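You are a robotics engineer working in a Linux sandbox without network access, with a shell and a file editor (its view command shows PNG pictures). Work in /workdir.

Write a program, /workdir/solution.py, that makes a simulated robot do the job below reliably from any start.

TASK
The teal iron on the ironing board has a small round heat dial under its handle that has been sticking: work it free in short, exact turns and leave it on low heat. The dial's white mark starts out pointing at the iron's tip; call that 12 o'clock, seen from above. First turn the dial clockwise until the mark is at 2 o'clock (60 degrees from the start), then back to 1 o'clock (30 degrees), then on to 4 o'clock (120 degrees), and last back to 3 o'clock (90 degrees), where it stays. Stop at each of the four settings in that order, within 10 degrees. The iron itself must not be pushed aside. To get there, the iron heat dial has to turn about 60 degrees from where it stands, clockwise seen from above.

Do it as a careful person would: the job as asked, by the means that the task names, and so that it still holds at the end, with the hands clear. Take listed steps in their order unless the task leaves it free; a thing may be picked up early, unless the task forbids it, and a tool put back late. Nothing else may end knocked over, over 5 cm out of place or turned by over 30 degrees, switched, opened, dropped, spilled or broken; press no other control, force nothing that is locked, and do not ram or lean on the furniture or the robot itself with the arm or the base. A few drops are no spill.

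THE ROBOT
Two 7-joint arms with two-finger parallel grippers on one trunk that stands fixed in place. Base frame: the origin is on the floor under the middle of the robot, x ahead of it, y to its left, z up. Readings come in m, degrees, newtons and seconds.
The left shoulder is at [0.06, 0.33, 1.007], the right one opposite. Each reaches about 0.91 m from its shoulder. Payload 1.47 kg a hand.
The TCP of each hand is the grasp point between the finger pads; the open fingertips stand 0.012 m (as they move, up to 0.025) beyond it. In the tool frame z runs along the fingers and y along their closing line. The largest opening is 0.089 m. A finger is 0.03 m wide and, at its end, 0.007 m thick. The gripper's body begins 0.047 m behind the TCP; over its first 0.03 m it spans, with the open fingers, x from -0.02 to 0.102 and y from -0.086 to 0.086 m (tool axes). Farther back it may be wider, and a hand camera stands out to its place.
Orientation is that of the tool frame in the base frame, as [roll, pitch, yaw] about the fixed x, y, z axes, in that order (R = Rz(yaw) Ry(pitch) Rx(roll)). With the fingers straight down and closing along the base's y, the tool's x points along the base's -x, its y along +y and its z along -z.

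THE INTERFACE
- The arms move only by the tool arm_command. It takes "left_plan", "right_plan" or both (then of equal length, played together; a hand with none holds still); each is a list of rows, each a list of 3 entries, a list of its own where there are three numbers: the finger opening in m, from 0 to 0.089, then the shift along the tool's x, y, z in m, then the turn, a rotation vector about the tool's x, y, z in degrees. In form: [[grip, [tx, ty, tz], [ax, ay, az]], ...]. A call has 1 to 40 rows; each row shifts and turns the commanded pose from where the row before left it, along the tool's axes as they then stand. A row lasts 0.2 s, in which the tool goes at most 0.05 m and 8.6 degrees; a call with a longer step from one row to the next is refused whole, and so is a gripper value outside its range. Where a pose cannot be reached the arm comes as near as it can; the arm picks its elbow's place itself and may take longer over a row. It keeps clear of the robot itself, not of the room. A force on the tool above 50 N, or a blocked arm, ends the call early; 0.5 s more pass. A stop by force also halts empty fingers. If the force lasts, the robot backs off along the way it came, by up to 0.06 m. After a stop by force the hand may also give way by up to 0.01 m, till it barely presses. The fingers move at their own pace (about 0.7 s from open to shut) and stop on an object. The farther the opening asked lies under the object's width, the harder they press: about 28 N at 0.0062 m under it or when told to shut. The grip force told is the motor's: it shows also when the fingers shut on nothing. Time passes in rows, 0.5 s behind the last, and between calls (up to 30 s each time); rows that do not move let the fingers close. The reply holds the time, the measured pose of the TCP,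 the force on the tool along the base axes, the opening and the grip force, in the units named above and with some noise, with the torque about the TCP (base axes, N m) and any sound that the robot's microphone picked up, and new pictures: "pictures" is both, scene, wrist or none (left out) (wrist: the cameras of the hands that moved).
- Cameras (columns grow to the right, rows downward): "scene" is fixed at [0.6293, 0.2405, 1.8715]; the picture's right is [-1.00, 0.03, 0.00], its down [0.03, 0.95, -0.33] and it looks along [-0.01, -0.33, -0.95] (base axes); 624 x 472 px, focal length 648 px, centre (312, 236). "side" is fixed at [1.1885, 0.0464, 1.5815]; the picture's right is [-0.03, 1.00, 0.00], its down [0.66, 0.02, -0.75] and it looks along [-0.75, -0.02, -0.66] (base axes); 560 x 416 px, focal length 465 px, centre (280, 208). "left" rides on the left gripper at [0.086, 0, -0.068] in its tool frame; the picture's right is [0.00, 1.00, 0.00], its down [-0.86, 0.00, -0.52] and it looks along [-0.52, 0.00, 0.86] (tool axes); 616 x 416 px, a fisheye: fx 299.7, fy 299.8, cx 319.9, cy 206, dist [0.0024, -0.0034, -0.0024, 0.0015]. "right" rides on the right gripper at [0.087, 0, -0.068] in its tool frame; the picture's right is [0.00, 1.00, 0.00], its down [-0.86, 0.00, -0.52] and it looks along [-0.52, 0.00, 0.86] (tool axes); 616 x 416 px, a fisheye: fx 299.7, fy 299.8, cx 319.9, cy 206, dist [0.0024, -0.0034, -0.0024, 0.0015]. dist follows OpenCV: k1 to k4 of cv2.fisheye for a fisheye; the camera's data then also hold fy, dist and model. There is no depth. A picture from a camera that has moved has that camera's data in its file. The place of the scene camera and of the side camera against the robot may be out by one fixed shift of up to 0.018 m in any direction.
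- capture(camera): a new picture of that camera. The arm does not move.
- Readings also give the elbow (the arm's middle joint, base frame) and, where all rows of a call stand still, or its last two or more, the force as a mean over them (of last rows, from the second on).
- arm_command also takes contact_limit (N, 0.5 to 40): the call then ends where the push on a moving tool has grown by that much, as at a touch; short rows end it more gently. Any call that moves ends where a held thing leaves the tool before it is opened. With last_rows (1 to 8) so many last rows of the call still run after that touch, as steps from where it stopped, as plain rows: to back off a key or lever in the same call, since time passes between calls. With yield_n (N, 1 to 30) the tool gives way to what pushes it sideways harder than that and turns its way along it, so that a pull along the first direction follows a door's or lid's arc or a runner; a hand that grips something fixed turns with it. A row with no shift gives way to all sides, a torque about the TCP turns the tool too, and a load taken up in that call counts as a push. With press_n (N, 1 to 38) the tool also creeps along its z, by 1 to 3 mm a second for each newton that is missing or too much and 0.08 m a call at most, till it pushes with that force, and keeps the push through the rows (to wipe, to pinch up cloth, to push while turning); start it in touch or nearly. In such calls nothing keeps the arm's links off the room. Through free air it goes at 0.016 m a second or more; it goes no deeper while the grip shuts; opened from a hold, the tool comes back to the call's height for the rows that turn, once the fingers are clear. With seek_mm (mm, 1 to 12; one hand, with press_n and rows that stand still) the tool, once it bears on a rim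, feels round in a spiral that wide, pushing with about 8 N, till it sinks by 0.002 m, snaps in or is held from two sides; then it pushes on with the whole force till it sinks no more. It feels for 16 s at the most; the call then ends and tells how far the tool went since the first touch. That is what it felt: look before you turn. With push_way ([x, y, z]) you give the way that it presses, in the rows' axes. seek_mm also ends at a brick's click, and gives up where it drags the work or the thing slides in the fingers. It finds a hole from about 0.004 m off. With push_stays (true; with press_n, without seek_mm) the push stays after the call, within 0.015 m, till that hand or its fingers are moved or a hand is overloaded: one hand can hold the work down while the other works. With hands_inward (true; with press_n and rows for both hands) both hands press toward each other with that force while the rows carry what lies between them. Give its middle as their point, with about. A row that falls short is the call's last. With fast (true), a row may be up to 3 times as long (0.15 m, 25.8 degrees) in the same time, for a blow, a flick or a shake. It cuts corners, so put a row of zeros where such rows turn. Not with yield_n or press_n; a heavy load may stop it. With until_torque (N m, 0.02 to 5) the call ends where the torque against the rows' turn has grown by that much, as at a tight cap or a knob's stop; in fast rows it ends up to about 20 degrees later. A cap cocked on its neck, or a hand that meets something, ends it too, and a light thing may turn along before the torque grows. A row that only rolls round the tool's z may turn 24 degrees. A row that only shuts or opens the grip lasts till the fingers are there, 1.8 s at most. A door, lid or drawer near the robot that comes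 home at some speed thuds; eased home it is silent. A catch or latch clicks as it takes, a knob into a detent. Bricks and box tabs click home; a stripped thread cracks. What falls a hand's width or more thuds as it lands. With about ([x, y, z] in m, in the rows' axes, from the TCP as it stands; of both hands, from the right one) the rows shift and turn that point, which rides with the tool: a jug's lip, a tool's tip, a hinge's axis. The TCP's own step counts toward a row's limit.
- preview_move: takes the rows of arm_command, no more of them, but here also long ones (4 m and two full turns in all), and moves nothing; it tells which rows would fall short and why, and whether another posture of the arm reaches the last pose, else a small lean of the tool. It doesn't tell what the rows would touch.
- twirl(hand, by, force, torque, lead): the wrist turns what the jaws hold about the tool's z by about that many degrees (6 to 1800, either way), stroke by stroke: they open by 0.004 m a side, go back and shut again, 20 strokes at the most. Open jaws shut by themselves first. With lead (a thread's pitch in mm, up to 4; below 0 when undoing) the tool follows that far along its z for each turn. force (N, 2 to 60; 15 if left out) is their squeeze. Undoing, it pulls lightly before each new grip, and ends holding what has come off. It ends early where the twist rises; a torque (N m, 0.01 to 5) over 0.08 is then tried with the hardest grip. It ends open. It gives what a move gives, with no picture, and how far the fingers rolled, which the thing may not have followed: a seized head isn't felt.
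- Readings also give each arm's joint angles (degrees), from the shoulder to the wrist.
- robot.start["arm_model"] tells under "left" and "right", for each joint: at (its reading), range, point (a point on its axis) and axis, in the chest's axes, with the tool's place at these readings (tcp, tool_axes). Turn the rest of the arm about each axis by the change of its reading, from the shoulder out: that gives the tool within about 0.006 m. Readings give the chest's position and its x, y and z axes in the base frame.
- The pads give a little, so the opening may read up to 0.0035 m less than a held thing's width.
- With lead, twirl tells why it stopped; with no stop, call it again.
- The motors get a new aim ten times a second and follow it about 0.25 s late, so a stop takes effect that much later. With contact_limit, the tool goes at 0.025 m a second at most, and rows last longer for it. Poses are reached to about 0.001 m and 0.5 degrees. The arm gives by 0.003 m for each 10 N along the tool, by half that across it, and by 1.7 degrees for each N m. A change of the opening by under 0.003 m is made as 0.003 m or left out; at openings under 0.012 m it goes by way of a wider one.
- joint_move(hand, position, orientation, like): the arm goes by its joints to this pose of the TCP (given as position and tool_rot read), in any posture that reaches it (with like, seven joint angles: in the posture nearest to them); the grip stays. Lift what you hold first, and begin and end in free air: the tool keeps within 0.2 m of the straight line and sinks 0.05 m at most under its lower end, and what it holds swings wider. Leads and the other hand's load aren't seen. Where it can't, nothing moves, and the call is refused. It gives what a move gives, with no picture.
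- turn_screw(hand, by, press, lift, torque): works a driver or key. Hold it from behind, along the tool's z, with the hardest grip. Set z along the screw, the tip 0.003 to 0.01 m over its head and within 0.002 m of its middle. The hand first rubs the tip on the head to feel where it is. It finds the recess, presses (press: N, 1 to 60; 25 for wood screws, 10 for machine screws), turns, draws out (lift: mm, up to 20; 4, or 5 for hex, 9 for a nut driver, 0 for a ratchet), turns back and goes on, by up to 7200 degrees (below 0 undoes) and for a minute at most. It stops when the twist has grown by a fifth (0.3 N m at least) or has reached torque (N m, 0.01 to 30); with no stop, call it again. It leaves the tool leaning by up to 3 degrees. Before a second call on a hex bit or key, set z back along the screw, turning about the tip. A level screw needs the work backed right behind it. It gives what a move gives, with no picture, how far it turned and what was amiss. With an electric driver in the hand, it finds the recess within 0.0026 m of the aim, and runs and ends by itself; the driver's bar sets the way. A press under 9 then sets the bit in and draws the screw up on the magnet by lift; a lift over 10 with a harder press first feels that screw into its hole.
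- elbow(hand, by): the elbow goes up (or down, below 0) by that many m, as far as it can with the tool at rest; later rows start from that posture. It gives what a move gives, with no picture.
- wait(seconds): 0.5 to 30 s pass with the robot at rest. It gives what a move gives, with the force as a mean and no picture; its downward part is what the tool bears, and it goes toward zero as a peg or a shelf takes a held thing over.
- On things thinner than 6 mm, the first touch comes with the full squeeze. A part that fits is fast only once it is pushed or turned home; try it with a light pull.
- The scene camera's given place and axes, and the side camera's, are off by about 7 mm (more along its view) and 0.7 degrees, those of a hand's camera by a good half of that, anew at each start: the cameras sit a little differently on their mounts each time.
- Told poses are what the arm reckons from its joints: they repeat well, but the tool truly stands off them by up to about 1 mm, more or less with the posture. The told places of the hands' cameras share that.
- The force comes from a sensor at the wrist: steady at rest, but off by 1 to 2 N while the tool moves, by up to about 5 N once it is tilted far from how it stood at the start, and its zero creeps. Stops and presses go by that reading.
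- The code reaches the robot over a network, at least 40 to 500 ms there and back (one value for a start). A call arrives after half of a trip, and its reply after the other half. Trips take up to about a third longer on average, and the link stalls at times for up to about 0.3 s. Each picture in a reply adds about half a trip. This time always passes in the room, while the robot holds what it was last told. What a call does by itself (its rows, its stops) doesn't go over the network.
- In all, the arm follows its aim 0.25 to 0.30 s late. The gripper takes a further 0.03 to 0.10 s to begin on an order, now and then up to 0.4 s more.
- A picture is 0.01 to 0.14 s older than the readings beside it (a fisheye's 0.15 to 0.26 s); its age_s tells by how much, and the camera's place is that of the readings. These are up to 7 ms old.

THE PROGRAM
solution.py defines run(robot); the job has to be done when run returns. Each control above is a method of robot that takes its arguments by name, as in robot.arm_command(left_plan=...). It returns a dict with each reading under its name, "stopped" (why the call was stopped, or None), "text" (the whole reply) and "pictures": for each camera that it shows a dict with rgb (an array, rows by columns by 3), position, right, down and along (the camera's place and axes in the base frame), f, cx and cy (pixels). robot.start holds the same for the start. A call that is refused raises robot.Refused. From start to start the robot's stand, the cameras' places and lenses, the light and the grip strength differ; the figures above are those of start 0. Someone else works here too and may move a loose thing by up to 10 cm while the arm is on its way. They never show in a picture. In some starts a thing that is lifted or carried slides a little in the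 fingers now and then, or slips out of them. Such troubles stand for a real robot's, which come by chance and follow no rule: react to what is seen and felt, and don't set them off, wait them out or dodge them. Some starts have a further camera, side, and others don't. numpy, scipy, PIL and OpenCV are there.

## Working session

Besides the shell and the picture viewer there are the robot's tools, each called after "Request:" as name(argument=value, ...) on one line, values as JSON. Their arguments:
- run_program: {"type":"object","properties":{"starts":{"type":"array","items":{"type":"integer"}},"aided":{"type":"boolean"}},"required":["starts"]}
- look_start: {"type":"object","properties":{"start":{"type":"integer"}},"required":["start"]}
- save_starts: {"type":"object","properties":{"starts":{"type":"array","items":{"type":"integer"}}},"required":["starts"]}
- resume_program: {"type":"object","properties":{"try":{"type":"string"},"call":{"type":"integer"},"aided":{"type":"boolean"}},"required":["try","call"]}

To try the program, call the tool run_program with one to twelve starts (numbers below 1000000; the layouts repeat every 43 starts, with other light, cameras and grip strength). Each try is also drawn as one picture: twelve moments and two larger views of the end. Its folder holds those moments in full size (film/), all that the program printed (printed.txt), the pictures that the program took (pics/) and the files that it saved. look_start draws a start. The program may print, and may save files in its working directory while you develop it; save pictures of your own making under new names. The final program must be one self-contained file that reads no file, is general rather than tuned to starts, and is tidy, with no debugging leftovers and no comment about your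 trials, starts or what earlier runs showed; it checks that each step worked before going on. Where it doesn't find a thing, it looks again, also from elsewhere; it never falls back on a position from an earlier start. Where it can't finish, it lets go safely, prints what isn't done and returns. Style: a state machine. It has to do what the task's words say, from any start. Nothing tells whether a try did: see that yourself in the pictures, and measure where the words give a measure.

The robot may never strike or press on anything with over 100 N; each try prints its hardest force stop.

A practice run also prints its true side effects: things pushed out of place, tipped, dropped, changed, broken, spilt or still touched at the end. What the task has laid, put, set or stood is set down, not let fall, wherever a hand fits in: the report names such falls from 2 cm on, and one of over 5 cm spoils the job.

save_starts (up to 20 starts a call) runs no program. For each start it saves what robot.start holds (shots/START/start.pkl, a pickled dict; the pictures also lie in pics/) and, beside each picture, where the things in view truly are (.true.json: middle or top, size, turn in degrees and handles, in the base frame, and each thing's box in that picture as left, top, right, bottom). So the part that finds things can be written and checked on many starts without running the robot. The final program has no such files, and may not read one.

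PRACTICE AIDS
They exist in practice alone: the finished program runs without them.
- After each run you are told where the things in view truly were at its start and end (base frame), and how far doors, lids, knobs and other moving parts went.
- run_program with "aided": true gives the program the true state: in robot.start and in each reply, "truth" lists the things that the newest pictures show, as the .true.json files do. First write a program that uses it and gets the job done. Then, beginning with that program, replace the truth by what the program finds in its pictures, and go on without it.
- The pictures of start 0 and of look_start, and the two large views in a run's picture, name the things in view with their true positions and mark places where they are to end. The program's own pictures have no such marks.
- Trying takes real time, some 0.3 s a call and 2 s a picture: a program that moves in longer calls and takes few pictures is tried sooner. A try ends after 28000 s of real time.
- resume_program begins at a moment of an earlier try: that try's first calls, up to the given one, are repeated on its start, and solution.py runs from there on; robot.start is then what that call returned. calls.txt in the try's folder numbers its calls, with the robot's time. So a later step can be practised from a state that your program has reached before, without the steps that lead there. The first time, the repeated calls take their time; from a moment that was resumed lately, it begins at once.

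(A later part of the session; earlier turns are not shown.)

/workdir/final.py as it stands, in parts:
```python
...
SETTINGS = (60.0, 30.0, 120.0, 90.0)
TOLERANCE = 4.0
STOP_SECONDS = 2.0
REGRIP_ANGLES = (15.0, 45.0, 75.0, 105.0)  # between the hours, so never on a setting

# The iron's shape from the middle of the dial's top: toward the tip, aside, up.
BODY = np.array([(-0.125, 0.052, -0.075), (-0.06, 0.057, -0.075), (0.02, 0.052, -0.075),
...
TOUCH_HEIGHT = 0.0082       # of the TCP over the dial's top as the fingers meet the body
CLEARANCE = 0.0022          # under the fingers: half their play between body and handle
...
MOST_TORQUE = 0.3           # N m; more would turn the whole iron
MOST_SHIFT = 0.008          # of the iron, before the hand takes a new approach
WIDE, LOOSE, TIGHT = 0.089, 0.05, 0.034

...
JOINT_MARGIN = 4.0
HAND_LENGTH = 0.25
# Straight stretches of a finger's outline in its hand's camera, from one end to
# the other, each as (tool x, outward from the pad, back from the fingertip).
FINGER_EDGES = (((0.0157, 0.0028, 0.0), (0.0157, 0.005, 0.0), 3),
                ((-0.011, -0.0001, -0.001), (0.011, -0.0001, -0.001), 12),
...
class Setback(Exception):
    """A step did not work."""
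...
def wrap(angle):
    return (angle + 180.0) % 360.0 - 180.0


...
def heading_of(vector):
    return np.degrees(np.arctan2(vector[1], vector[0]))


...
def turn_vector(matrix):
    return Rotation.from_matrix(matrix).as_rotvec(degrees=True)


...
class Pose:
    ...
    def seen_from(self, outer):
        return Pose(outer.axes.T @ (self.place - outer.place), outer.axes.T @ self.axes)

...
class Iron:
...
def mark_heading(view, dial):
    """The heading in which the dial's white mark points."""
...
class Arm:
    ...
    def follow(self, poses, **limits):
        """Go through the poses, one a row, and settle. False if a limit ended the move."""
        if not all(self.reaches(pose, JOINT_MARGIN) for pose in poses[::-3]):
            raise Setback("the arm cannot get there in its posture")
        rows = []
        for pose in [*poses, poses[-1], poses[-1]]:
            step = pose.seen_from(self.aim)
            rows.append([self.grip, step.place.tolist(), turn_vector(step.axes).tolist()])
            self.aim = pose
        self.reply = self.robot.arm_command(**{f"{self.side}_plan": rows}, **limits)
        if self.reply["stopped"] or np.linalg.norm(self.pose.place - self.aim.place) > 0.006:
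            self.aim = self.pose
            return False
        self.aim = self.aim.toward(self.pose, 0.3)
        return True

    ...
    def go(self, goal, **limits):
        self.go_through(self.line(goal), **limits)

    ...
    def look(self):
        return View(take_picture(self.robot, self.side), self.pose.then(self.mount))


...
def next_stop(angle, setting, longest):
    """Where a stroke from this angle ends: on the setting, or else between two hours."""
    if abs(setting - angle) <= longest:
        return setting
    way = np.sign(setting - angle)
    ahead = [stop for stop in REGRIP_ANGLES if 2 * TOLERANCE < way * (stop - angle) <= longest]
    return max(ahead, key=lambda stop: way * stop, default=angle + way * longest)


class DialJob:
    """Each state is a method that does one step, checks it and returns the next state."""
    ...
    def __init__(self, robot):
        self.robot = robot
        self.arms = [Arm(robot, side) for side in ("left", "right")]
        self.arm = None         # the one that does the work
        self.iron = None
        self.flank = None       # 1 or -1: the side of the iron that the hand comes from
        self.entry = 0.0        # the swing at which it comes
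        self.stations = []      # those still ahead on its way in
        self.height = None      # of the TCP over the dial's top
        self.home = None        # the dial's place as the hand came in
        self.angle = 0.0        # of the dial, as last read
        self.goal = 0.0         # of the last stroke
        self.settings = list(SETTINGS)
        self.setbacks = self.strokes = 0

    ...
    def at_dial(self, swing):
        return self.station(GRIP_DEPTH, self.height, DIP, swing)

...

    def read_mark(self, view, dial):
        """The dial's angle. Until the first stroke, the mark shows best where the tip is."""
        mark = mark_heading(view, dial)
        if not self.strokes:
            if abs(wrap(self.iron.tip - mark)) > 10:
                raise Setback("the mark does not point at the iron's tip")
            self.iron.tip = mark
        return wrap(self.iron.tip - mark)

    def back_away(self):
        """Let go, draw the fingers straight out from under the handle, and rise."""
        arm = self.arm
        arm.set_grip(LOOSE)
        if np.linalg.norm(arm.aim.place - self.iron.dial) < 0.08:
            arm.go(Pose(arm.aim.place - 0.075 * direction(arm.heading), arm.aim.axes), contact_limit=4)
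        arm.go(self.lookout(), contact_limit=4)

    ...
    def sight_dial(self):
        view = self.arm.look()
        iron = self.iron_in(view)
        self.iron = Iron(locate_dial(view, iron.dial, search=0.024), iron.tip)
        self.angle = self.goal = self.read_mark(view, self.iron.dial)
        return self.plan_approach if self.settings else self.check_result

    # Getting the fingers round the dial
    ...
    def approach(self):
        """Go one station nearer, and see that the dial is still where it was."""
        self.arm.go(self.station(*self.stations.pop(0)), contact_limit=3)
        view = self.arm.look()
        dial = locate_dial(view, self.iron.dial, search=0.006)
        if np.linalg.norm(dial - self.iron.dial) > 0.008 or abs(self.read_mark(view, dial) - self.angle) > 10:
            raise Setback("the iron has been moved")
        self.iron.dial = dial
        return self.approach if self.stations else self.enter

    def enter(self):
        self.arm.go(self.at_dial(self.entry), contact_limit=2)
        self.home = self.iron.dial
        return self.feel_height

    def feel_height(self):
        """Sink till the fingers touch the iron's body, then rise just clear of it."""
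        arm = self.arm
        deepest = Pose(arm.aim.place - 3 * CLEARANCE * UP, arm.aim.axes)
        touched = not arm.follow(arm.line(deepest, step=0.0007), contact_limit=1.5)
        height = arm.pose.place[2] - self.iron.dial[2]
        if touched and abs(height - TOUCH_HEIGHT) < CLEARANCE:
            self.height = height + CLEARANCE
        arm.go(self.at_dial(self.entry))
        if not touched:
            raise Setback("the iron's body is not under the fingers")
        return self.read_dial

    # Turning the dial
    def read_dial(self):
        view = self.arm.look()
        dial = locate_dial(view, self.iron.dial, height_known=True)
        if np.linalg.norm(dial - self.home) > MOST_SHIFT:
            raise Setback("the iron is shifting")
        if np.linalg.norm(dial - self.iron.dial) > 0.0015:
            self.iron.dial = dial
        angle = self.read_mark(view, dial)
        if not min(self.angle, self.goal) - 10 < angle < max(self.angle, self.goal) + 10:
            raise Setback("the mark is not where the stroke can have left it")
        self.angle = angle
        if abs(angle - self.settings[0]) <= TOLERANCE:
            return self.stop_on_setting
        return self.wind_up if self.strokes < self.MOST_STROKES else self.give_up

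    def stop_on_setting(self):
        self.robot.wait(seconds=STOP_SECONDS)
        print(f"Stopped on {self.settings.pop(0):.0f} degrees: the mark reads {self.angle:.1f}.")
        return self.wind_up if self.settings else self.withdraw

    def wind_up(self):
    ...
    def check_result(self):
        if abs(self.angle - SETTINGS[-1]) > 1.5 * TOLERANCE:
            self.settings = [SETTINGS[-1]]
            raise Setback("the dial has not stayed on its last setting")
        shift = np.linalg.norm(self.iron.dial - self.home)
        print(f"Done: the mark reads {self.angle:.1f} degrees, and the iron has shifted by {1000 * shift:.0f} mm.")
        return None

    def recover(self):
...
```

View /workdir/pics/inside.png

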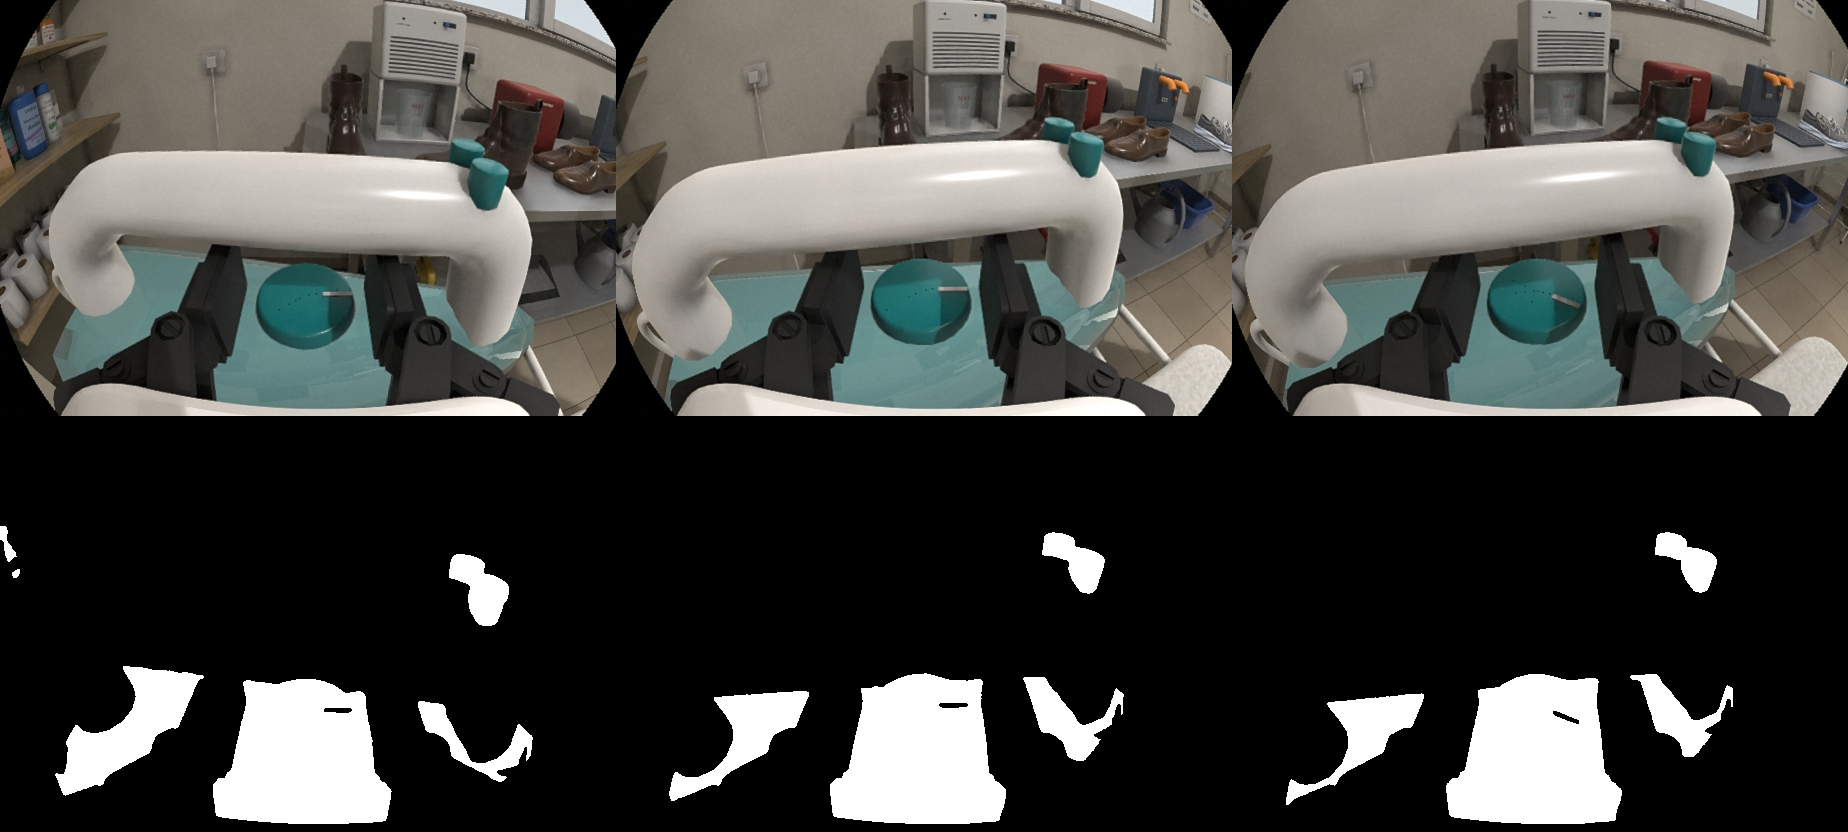

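```bash
cd /workdir && python3 - <<'EOF'
s=open('final.py').read()
def rep(a,b):
    global s
    assert s.count(a)==1,(s.count(a),a)
    s=s.replace(a,b)
rep('''TOLERANCE = 4.0
''','''TOLERANCE = 3.0             # after the first stroke to a setting
WIDE_TOLERANCE = 6.0        # after a correcting stroke, which a detent may undo
''')
rep('''REGRIP_ANGLES = (15.0, 45.0, 75.0, 105.0)  # between the hours, so never on a setting
''','''REGRIP_ANGLES = (15.0, 45.0, 75.0, 105.0)  # between the hours, so never on a setting
IRON_LEEWAY = (0.01, 5.0)   # the shift and the turn within which the iron is in its place
''')
rep('''MOST_SHIFT = 0.008          # of the iron, before the hand takes a new approach
''','''MOST_OFFSET = 0.004         # of the dial from the swing's axis, before the hand comes anew
''')
rep('''HAND_LENGTH = 0.25
''','''HAND_LENGTH = 0.25
# The wrist sensor's zero drifts as the hand turns: so much is added to a limit for each degree.
SENSOR_DRIFT = {"contact_limit": 0.06, "until_torque": 0.008}
''')
rep('''        rows = []
        for pose in [*poses''','''        turned = np.linalg.norm(turn_vector(poses[-1].seen_from(self.aim).axes))
        limits = {name: float(limit + SENSOR_DRIFT[name] * turned) for name, limit in limits.items()}
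        rows = []
        for pose in [*poses''')
rep('''if 2 * TOLERANCE < way * (stop - angle) <= longest]''','''if WIDE_TOLERANCE < way * (stop - angle) <= longest]''')
rep('''        self.home = None        # the dial's place as the hand came in
        self.angle = 0.0        # of the dial, as last read
        self.goal = 0.0         # of the last stroke
''','''        self.home = None        # the iron as seen from the lookout before the first stroke
        self.angle = 0.0        # of the dial, as last read
        self.goal = 0.0         # of the last stroke
        self.tolerance = TOLERANCE
''')
a=s.index('    def read_mark(self, view, dial):')
b=s.index('    def back_away(self):')
s=s[:a]+'''    def read_mark(self, view, dial):
        """The dial's angle, which has to lie on the way of the last stroke."""
        angle = wrap(self.iron.tip - mark_heading(view, dial))
        if not min(self.angle, self.goal) - 12 < angle < max(self.angle, self.goal) + 12:
            raise Setback(f"the mark reads {angle:.0f} degrees, where it cannot be")
        return angle

'''+s[b:]
rep('''        self.angle = self.goal = self.read_mark(view, self.iron.dial)
        return self.plan_approach if self.settings else self.check_result
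''','''        if self.strokes:
            self.angle = self.goal = wrap(self.iron.tip - mark_heading(view, self.iron.dial))
        else:
            self.home = Iron(self.iron.dial, self.iron.tip)
        return self.plan_approach if self.settings else self.check_result
''')
rep('''        if np.linalg.norm(dial - self.iron.dial) > 0.008 or abs(self.read_mark(view, dial) - self.angle) > 10:
            raise Setback("the iron has been moved")
        self.iron.dial = dial
''','''        if np.linalg.norm(dial - self.iron.dial) > 0.008:
            raise Setback("the iron has been moved")
        self.read_mark(view, dial)
        self.iron.dial = dial
''')
rep('''        self.home = self.iron.dial
        return self.feel_height
''','''        return self.feel_height
''')
rep('''        height = arm.pose.place[2] - self.iron.dial[2]
        if touched and abs(height - TOUCH_HEIGHT) < CLEARANCE:
            self.height = height + CLEARANCE
        arm.go(self.at_dial(self.entry))
        if not touched:
            raise Setback("the iron's body is not under the fingers")
        return self.read_dial
''','''        if touched:
            error = arm.pose.place[2] - self.iron.dial[2] - TOUCH_HEIGHT
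            self.height += np.clip(error, -2 * CLEARANCE, CLEARANCE / 2)
        arm.go(self.at_dial(self.entry))
        if not touched:
            raise Setback("the iron's body is not under the fingers")
        return self.fix_axis

    def fix_axis(self):
        """Take the axis for all strokes from the closest view, and 12 o'clock from the unturned mark."""
        view = self.arm.look()
        self.iron.dial = locate_dial(view, self.iron.dial, height_known=True)
        if not self.strokes:
            self.iron.tip -= self.read_mark(view, self.iron.dial)
        return self.read_dial
''')
rep('''        if np.linalg.norm(dial - self.home) > MOST_SHIFT:
            raise Setback("the iron is shifting")
        if np.linalg.norm(dial - self.iron.dial) > 0.0015:
            self.iron.dial = dial
        angle = self.read_mark(view, dial)
        if not min(self.angle, self.goal) - 10 < angle < max(self.angle, self.goal) + 10:
            raise Setback("the mark is not where the stroke can have left it")
        self.angle = angle
        if abs(angle - self.settings[0]) <= TOLERANCE:
            return self.stop_on_setting
        return''','''        if np.linalg.norm(dial - self.iron.dial) > MOST_OFFSET:
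            raise Setback("the iron is shifting")
        self.angle = self.read_mark(view, dial)
        if abs(self.angle - self.settings[0]) <= self.tolerance:
            return self.stop_on_setting
        if self.goal == self.settings[0]:
            self.tolerance = WIDE_TOLERANCE
        return''')
rep('''the mark reads {self.angle:.1f}.")
''','''the mark reads {self.angle:.1f}.")
        self.tolerance = TOLERANCE
''')
rep('''        if abs(self.angle - SETTINGS[-1]) > 1.5 * TOLERANCE:
            self.settings = [SETTINGS[-1]]
            raise Setback("the dial has not stayed on its last setting")
        shift = np.linalg.norm(self.iron.dial - self.home)
        print(f"Done: the mark reads {self.angle:.1f} degrees, and the iron has shifted by {1000 * shift:.0f} mm.")
        return None
''','''        if abs(self.angle - SETTINGS[-1]) > WIDE_TOLERANCE:
            self.settings = [SETTINGS[-1]]
            raise Setback("the dial has not stayed on its last setting")
        shift, turn = np.linalg.norm(self.iron.dial - self.home.dial), abs(wrap(self.iron.tip - self.home.tip))
        if shift > IRON_LEEWAY[0] or turn > IRON_LEEWAY[1]:
            print(f"The dial is set, but the iron has moved by {1000 * shift:.0f} mm and {turn:.0f} degrees.")
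        else:
            print(f"Done: the mark reads {self.angle:.1f} degrees, and the iron is in its place.")
        return None
''')
open('final.py','w').write(s)
EOF
cat > logwrap.py <<'EOF'


# ---- development logging
import inspect, pickle
_out=[]
def _log(*a): _out.append(' '.join(str(x) for x in a))
_fit=fit_outlines; _sup=[]
def fit_outlines(*a):
    r=_fit(*a); _sup.append((len(a[2]),round(float(r[1]),2))); return r
_ld=locate_dial; _seen=[]
def locate_dial(view,expected,**k):
    r=_ld(view,expected,**k); _log('      seen',((r-expected)*1000).round(1),'sup',_sup[-1])
    if k.get('height_known'): _seen.append(np.linalg.norm(r-expected)*1000)
    return r
class _Log:
    def __init__(self, robot):
        self._r = robot; self.start = robot.start; self.Refused = robot.Refused; self.job=None; self.n=0; self.all=[]; self.stops=[]
    def __getattr__(self, name):
        f = getattr(self._r, name)
        def call(**k):
            r = f(**k); self.n+=1
            st=[fr.function for fr in inspect.stack() if fr.function in vars(DialJob) and fr.function!='run']
            r['tag']=st[-1] if st else ''; r['call']=name; self.all.append(r)
            tr={t['name']:t for t in r.get('truth',[])}
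            j=self.job
            if name=='capture':
                if r['tag']=='read_dial': self.stops.append(tr.get('iron heat dial',{}).get('now'))
                _log('%3d %-12s'%(self.n,r['tag']),'TRUTH',tr.get('iron heat dial',{}).get('now'),tr.get('iron heat dial',{}).get('centre'),tr.get('iron',{}).get('centre'),tr.get('iron',{}).get('yaw'),tr.get('iron',{}).get('tilt'),'est',j.iron and (j.iron.dial.round(4),round(float(j.iron.tip),1)),'h',j.height)
            elif name!='wait':
                R=Rotation.from_euler('xyz',r['left_tool_rot'],degrees=True).as_matrix()
                p=np.array(r['left_position']); piv=p+0.014*R[:,2]
                _log('%3d %-12s'%(self.n,r['tag']),'piv',piv[:2].round(4),'z',p[2],'hd %.1f'%heading_of(R[:,2]),'dip %.1f'%-np.degrees(np.arcsin(R[2,2])),'roll %.1f'%np.degrees(np.arcsin(R[2,1])),'F',(np.array(r['left_ft_force'])@R).round(1),'M',r['left_moment'],r['left_finger_gap'],r['left_grip_force'],np.round(r['left_joint angles']).astype(int),(r['stopped'] or '')[:40])
            return r
        return call
def run(robot):
    np.set_printoptions(suppress=True,linewidth=200)
    L=_Log(robot); L.job=DialJob(L)
    try: L.job.run()
    finally:
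        pickle.dump(L.all,open('views.pkl','wb')); open('log.txt','w').write('\n'.join(_out))
        print('true pauses',L.stops,'| felt %.1f'%(1000*(L.job.height-TOUCH_HEIGHT-CLEARANCE)),'| max offset %.1f'%max(_seen),'| min support',min(s for n,s in _sup if n==3),min(s for n,s in _sup if n==6))
EOF
cat final.py logwrap.py > solution.py; python3 -c "import solution"
```

```text
(no output)
```

Request:
run_program(starts=[102,101,107,113,114,115,116,117,118,119,120,121], aided=true)

```text
start 102: the program ran to its end; ended at 179 s after 82 calls; force stops 0; side effects: none; picture: runs/011_start102/film.png
truly, at the start (base frame, m): iron heat dial middle [0.758, 0.112, 0.939], turned to 0.0 degrees (shut 0.0, open 270.0); iron middle [0.748, 0.101, 0.936], turned 45.0 degrees
truly, at the end (base frame, m): iron heat dial middle [0.758, 0.111, 0.939], turned to 90.3 degrees (shut 0.0, open 270.0); iron middle [0.748, 0.1, 0.936], turned 45.0 degrees; ironing board middle [0.354, 0.495, 0.439], turned 135.0 degrees; linen cloth middle [0.297, 0.553, 0.88], its own corners [[0.321, 0.316, 0.88], [0.524, 0.515, 0.88], [0.273, 0.778, 0.88], [0.071, 0.579, 0.88]], 100% lying open
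truly, parts that move: iron heat dial turns from 0 (shut) to 270 (open) degrees: 0 at the start, 0 to 116.2 on the way, 90.3 at the end
Stopped on 60 degrees: the mark reads 59.7.
Stopped on 30 degrees: the mark reads 29.0.
Stopped on 120 degrees: the mark reads 117.3.
Stopped on 90 degrees: the mark reads 90.9.
Done: the mark reads 89.8 degrees, and the iron is in its place.
true pauses [0.0, 14.8, 44.2, 59.1, 29.1, 45.4, 74.5, 101.6, 115.6, 116.2, 90.3] | felt 0.0 | max offset 1.4 | min support 0.87 1.0

start 101: the program ran to its end; ended at 139 s after 77 calls; force stops 0; side effects: none; picture: runs/011_start101/film.png
truly, at the start (base frame, m): iron heat dial middle [0.829, 0.041, 0.939], turned to 0.0 degrees (shut 0.0, open 270.0); iron middle [0.818, 0.03, 0.936], turned 45.0 degrees
truly, at the end (base frame, m): iron heat dial middle [0.829, 0.04, 0.939], turned to 90.2 degrees (shut 0.0, open 270.0); iron middle [0.818, 0.03, 0.936], turned 45.0 degrees; ironing board middle [0.425, 0.424, 0.439], turned 135.0 degrees; linen cloth middle [0.367, 0.482, 0.88], its own corners [[0.392, 0.245, 0.88], [0.594, 0.444, 0.88], [0.344, 0.707, 0.88], [0.142, 0.509, 0.88]], 100% lying open
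truly, parts that move: iron heat dial turns from 0 (shut) to 270 (open) degrees: 0 at the start, 0 to 115.9 on the way, 90.2 at the end
Stopped on 60 degrees: the mark reads 59.7.
Stopped on 30 degrees: the mark reads 27.0.
Stopped on 120 degrees: the mark reads 118.8.
Stopped on 90 degrees: the mark reads 92.3.
Done: the mark reads 90.8 degrees, and the iron is in its place.
true pauses [0.0, 15.3, 44.4, 58.0, 26.3, 44.1, 73.0, 101.8, 115.9, 90.2] | felt 0.9 | max offset 1.2 | min support 0.85 1.0

start 107: the program ran to its end; ended at 138 s after 77 calls; force stops 0; side effects: none; picture: runs/011_start107/film.png
truly, at the start (base frame, m): iron heat dial middle [0.829, 0.041, 0.939], turned to 0.0 degrees (shut 0.0, open 270.0); iron middle [0.818, 0.03, 0.936], turned 45.0 degrees
truly, at the end (base frame, m): iron heat dial middle [0.829, 0.04, 0.939], turned to 90.2 degrees (shut 0.0, open 270.0); iron middle [0.819, 0.029, 0.936], turned 45.0 degrees; ironing board middle [0.425, 0.424, 0.439], turned 135.0 degrees; linen cloth middle [0.367, 0.482, 0.88], its own corners [[0.392, 0.245, 0.88], [0.594, 0.444, 0.88], [0.344, 0.707, 0.88], [0.142, 0.509, 0.88]], 100% lying open
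truly, parts that move: iron heat dial turns from 0 (shut) to 270 (open) degrees: 0 at the start, 0 to 118.8 on the way, 90.2 at the end
Stopped on 60 degrees: the mark reads 60.1.
Stopped on 30 degrees: the mark reads 27.7.
Stopped on 120 degrees: the mark reads 118.3.
Stopped on 90 degrees: the mark reads 89.3.
Done: the mark reads 92.0 degrees, and the iron is in its place.
true pauses [0.0, 14.9, 45.8, 59.9, 28.0, 45.9, 74.8, 102.7, 118.8, 90.2] | felt -0.4 | max offset 1.1 | min support 0.77 1.0

start 113: the program ran to its end; ended at 148 s after 77 calls; force stops 0; side effects: none; picture: runs/011_start113/film.png
truly, at the start (base frame, m): iron heat dial middle [0.829, 0.041, 0.939], turned to 0.0 degrees (shut 0.0, open 270.0); iron middle [0.818, 0.03, 0.936], turned 45.0 degrees
truly, at the end (base frame, m): iron heat dial middle [0.829, 0.041, 0.939], turned to 89.8 degrees (shut 0.0, open 270.0); iron middle [0.818, 0.03, 0.936], turned 44.0 degrees; ironing board middle [0.425, 0.424, 0.439], turned 135.0 degrees; linen cloth middle [0.367, 0.482, 0.88], its own corners [[0.392, 0.245, 0.88], [0.594, 0.444, 0.88], [0.344, 0.707, 0.88], [0.142, 0.509, 0.88]], 100% lying open
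truly, parts that move: iron heat dial turns from 0 (shut) to 270 (open) degrees: 0 at the start, 0 to 117.3 on the way, 89.8 at the end
Stopped on 60 degrees: the mark reads 59.4.
Stopped on 30 degrees: the mark reads 29.6.
Stopped on 120 degrees: the mark reads 118.5.
Stopped on 90 degrees: the mark reads 90.6.
Done: the mark reads 92.2 degrees, and the iron is in its place.
true pauses [0.0, 14.5, 44.6, 58.8, 29.4, 44.8, 74.4, 103.7, 117.3, 89.8] | felt -0.2 | max offset 1.0 | min support 0.83 1.0

start 114: the program ran to its end; ended at 244 s after 118 calls; force stops 0; side effects: none; picture: runs/011_start114/film.png
truly, at the start (base frame, m): iron heat dial middle [0.758, 0.112, 0.939], turned to 0.0 degrees (shut 0.0, open 270.0); iron middle [0.748, 0.101, 0.936], turned 45.0 degrees
truly, at the end (base frame, m): iron heat dial middle [0.757, 0.11, 0.939], turned to 89.8 degrees (shut 0.0, open 270.0); iron middle [0.746, 0.1, 0.936], turned 44.0 degrees; ironing board middle [0.354, 0.495, 0.439], turned 135.0 degrees; linen cloth middle [0.297, 0.553, 0.88], its own corners [[0.322, 0.316, 0.88], [0.524, 0.515, 0.88], [0.273, 0.778, 0.88], [0.071, 0.579, 0.88]], 100% lying open
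truly, parts that move: iron heat dial turns from 0 (shut) to 270 (open) degrees: 0 at the start, 0 to 117.1 on the way, 89.8 at the end
Stopped on 60 degrees: the mark reads 60.9.
Stopped on 30 degrees: the mark reads 27.9.
read_dial: the mark reads 46 degrees, where it cannot be
Stopped on 120 degrees: the mark reads 119.4.
Stopped on 90 degrees: the mark reads 91.9.
Done: the mark reads 92.4 degrees, and the iron is in its place.
true pauses [0.0, 15.1, 44.5, 59.2, 23.3, 26.3, 39.0, 62.7, 44.5, 44.5, 72.8, 101.5, 117.0, 89.8] | felt -0.6 | max offset 3.0 | min support 0.81 1.0

start 115: the program ran to its end; ended at 135 s after 77 calls; force stops 0; side effects: none; picture: runs/011_start115/film.png
truly, at the start (base frame, m): iron heat dial middle [0.793, 0.076, 0.939], turned to 0.0 degrees (shut 0.0, open 270.0); iron middle [0.783, 0.066, 0.936], turned 45.0 degrees
truly, at the end (base frame, m): iron heat dial middle [0.793, 0.076, 0.939], turned to 90.3 degrees (shut 0.0, open 270.0); iron middle [0.783, 0.065, 0.936], turned 45.0 degrees; ironing board middle [0.389, 0.459, 0.439], turned 135.0 degrees; linen cloth middle [0.332, 0.517, 0.88], its own corners [[0.357, 0.281, 0.88], [0.559, 0.48, 0.88], [0.308, 0.743, 0.88], [0.106, 0.544, 0.88]], 100% lying open
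truly, parts that move: iron heat dial turns from 0 (shut) to 270 (open) degrees: 0 at the start, 0 to 118.9 on the way, 90.3 at the end
Stopped on 60 degrees: the mark reads 59.7.
Stopped on 30 degrees: the mark reads 29.8.
Stopped on 120 degrees: the mark reads 118.9.
Stopped on 90 degrees: the mark reads 90.4.
Done: the mark reads 92.5 degrees, and the iron is in its place.
true pauses [0.0, 14.9, 45.0, 59.3, 29.6, 44.4, 74.5, 103.7, 118.9, 90.3] | felt -0.5 | max offset 0.7 | min support 0.83 1.0

start 116: the program ran to its end; ended at 136 s after 77 calls; force stops 0; side effects: none; picture: runs/011_start116/film.png
truly, at the start (base frame, m): iron heat dial middle [0.829, 0.041, 0.939], turned to 0.0 degrees (shut 0.0, open 270.0); iron middle [0.818, 0.03, 0.936], turned 45.0 degrees
truly, at the end (base frame, m): iron heat dial middle [0.829, 0.04, 0.939], turned to 89.7 degrees (shut 0.0, open 270.0); iron middle [0.818, 0.03, 0.936], turned 45.0 degrees; ironing board middle [0.425, 0.424, 0.439], turned 135.0 degrees; linen cloth middle [0.367, 0.482, 0.88], its own corners [[0.392, 0.245, 0.88], [0.594, 0.444, 0.88], [0.344, 0.707, 0.88], [0.142, 0.509, 0.88]], 100% lying open
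truly, parts that move: iron heat dial turns from 0 (shut) to 270 (open) degrees: 0 at the start, 0 to 118.4 on the way, 89.7 at the end
Stopped on 60 degrees: the mark reads 60.0.
Stopped on 30 degrees: the mark reads 29.4.
Stopped on 120 degrees: the mark reads 118.7.
Stopped on 90 degrees: the mark reads 89.7.
Done: the mark reads 91.9 degrees, and the iron is in its place.
true pauses [0.0, 15.0, 45.1, 59.3, 29.2, 44.0, 74.1, 103.5, 118.4, 89.7] | felt -0.6 | max offset 0.8 | min support 0.85 1.0

start 117: the program ran to its end; ended at 155 s after 77 calls; force stops 0; side effects: none; picture: runs/011_start117/film.png
truly, at the start (base frame, m): iron heat dial middle [0.758, 0.112, 0.939], turned to 0.0 degrees (shut 0.0, open 270.0); iron middle [0.748, 0.101, 0.936], turned 45.0 degrees
truly, at the end (base frame, m): iron heat dial middle [0.759, 0.112, 0.939], turned to 90.1 degrees (shut 0.0, open 270.0); iron middle [0.748, 0.101, 0.936], turned 45.0 degrees; ironing board middle [0.354, 0.495, 0.439], turned 135.0 degrees; linen cloth middle [0.297, 0.553, 0.88], its own corners [[0.321, 0.316, 0.88], [0.524, 0.515, 0.88], [0.273, 0.778, 0.88], [0.071, 0.579, 0.88]], 100% lying open
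truly, parts that move: iron heat dial turns from 0 (shut) to 270 (open) degrees: 0 at the start, 0 to 119.5 on the way, 90.1 at the end
Stopped on 60 degrees: the mark reads 59.0.
Stopped on 30 degrees: the mark reads 29.3.
Stopped on 120 degrees: the mark reads 119.1.
Stopped on 90 degrees: the mark reads 89.4.
Done: the mark reads 91.3 degrees, and the iron is in its place.
true pauses [0.0, 14.8, 45.4, 58.8, 29.5, 45.2, 74.7, 103.8, 119.5, 90.1] | felt -0.4 | max offset 0.5 | min support 0.77 1.0

start 118: the program ran to its end; ended at 157 s after 77 calls; force stops 0; side effects: none; picture: runs/011_start118/film.png
truly, at the start (base frame, m): iron heat dial middle [0.793, 0.076, 0.939], turned to 0.0 degrees (shut 0.0, open 270.0); iron middle [0.783, 0.066, 0.936], turned 45.0 degrees
truly, at the end (base frame, m): iron heat dial middle [0.794, 0.076, 0.939], turned to 90.4 degrees (shut 0.0, open 270.0); iron middle [0.783, 0.065, 0.936], turned 45.0 degrees; ironing board middle [0.389, 0.459, 0.439], turned 135.0 degrees; linen cloth middle [0.332, 0.517, 0.88], its own corners [[0.357, 0.281, 0.88], [0.559, 0.48, 0.88], [0.308, 0.743, 0.88], [0.106, 0.544, 0.88]], 100% lying open
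truly, parts that move: iron heat dial turns from 0 (shut) to 270 (open) degrees: 0 at the start, 0 to 118.6 on the way, 90.4 at the end
Stopped on 60 degrees: the mark reads 59.7.
Stopped on 30 degrees: the mark reads 29.7.
Stopped on 120 degrees: the mark reads 118.8.
Stopped on 90 degrees: the mark reads 90.3.
Done: the mark reads 92.1 degrees, and the iron is in its place.
true pauses [0.0, 14.6, 45.7, 59.5, 30.0, 45.4, 74.8, 103.4, 118.6, 90.4] | felt 0.0 | max offset 0.6 | min support 0.9 1.0

start 119: the program ran to its end; ended at 135 s after 77 calls; force stops 0; side effects: none; picture: runs/011_start119/film.png
truly, at the start (base frame, m): iron heat dial middle [0.758, 0.112, 0.939], turned to 0.0 degrees (shut 0.0, open 270.0); iron middle [0.748, 0.101, 0.936], turned 45.0 degrees
truly, at the end (base frame, m): iron heat dial middle [0.758, 0.111, 0.939], turned to 89.4 degrees (shut 0.0, open 270.0); iron middle [0.748, 0.1, 0.936], turned 45.0 degrees; ironing board middle [0.354, 0.495, 0.439], turned 135.0 degrees; linen cloth middle [0.297, 0.553, 0.88], its own corners [[0.321, 0.316, 0.88], [0.524, 0.515, 0.88], [0.273, 0.778, 0.88], [0.071, 0.579, 0.88]], 100% lying open
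truly, parts that move: iron heat dial turns from 0 (shut) to 270 (open) degrees: 0 at the start, 0 to 117.4 on the way, 89.4 at the end
Stopped on 60 degrees: the mark reads 58.9.
Stopped on 30 degrees: the mark reads 29.3.
Stopped on 120 degrees: the mark reads 118.0.
Stopped on 90 degrees: the mark reads 89.8.
Done: the mark reads 90.6 degrees, and the iron is in its place.
true pauses [0.0, 14.3, 45.2, 58.2, 28.8, 44.9, 73.9, 103.4, 117.4, 89.4] | felt -0.8 | max offset 0.8 | min support 0.75 1.0

start 120: the program ran to its end; ended at 137 s after 77 calls; force stops 0; side effects: none; picture: runs/011_start120/film.png
truly, at the start (base frame, m): iron heat dial middle [0.793, 0.076, 0.939], turned to 0.0 degrees (shut 0.0, open 270.0); iron middle [0.783, 0.066, 0.936], turned 45.0 degrees
truly, at the end (base frame, m): iron heat dial middle [0.794, 0.076, 0.939], turned to 90.7 degrees (shut 0.0, open 270.0); iron middle [0.784, 0.065, 0.936], turned 45.0 degrees; ironing board middle [0.389, 0.459, 0.439], turned 135.0 degrees; linen cloth middle [0.332, 0.517, 0.88], its own corners [[0.357, 0.281, 0.88], [0.559, 0.48, 0.88], [0.308, 0.743, 0.88], [0.106, 0.544, 0.88]], 100% lying open
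truly, parts that move: iron heat dial turns from 0 (shut) to 270 (open) degrees: 0 at the start, 0 to 119.2 on the way, 90.7 at the end
Stopped on 60 degrees: the mark reads 60.1.
Stopped on 30 degrees: the mark reads 29.3.
Stopped on 120 degrees: the mark reads 119.4.
Stopped on 90 degrees: the mark reads 90.4.
Done: the mark reads 92.0 degrees, and the iron is in its place.
true pauses [0.0, 14.7, 44.6, 59.7, 29.5, 45.1, 75.1, 104.5, 119.2, 90.7] | felt -0.6 | max offset 0.6 | min support 0.81 0.98

start 121: the program ran to its end; ended at 166 s after 87 calls; force stops 0; side effects: none; picture: runs/011_start121/film.png
truly, at the start (base frame, m): iron heat dial middle [0.758, 0.112, 0.939], turned to 0.0 degrees (shut 0.0, open 270.0); iron middle [0.748, 0.101, 0.936], turned 45.0 degrees; linen cloth middle [0.297, 0.553, 0.88], its own corners [[0.321, 0.316, 0.88], [0.524, 0.515, 0.88], [0.273, 0.778, 0.88], [0.071, 0.579, 0.88]], 100% lying open
truly, at the end (base frame, m): iron heat dial middle [0.759, 0.111, 0.939], turned to 90.0 degrees (shut 0.0, open 270.0); iron middle [0.749, 0.1, 0.936], turned 44.0 degrees; ironing board middle [0.354, 0.495, 0.439], turned 135.0 degrees; linen cloth middle [0.297, 0.553, 0.88], its own corners [[0.322, 0.316, 0.88], [0.524, 0.515, 0.88], [0.273, 0.778, 0.88], [0.071, 0.579, 0.88]], 100% lying open
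truly, parts that move: iron heat dial turns from 0 (shut) to 270 (open) degrees: 0 at the start, 0 to 116.8 on the way, 90 at the end
Stopped on 60 degrees: the mark reads 57.8.
Stopped on 30 degrees: the mark reads 26.9.
Stopped on 120 degrees: the mark reads 117.2.
Stopped on 90 degrees: the mark reads 90.2.
Done: the mark reads 91.7 degrees, and the iron is in its place.
true pauses [0.0, 15.4, 41.9, 54.7, 56.6, 21.0, 25.9, 43.2, 72.8, 102.8, 116.8, 90.0] | felt -0.5 | max offset 1.8 | min support 0.85 1.0
```

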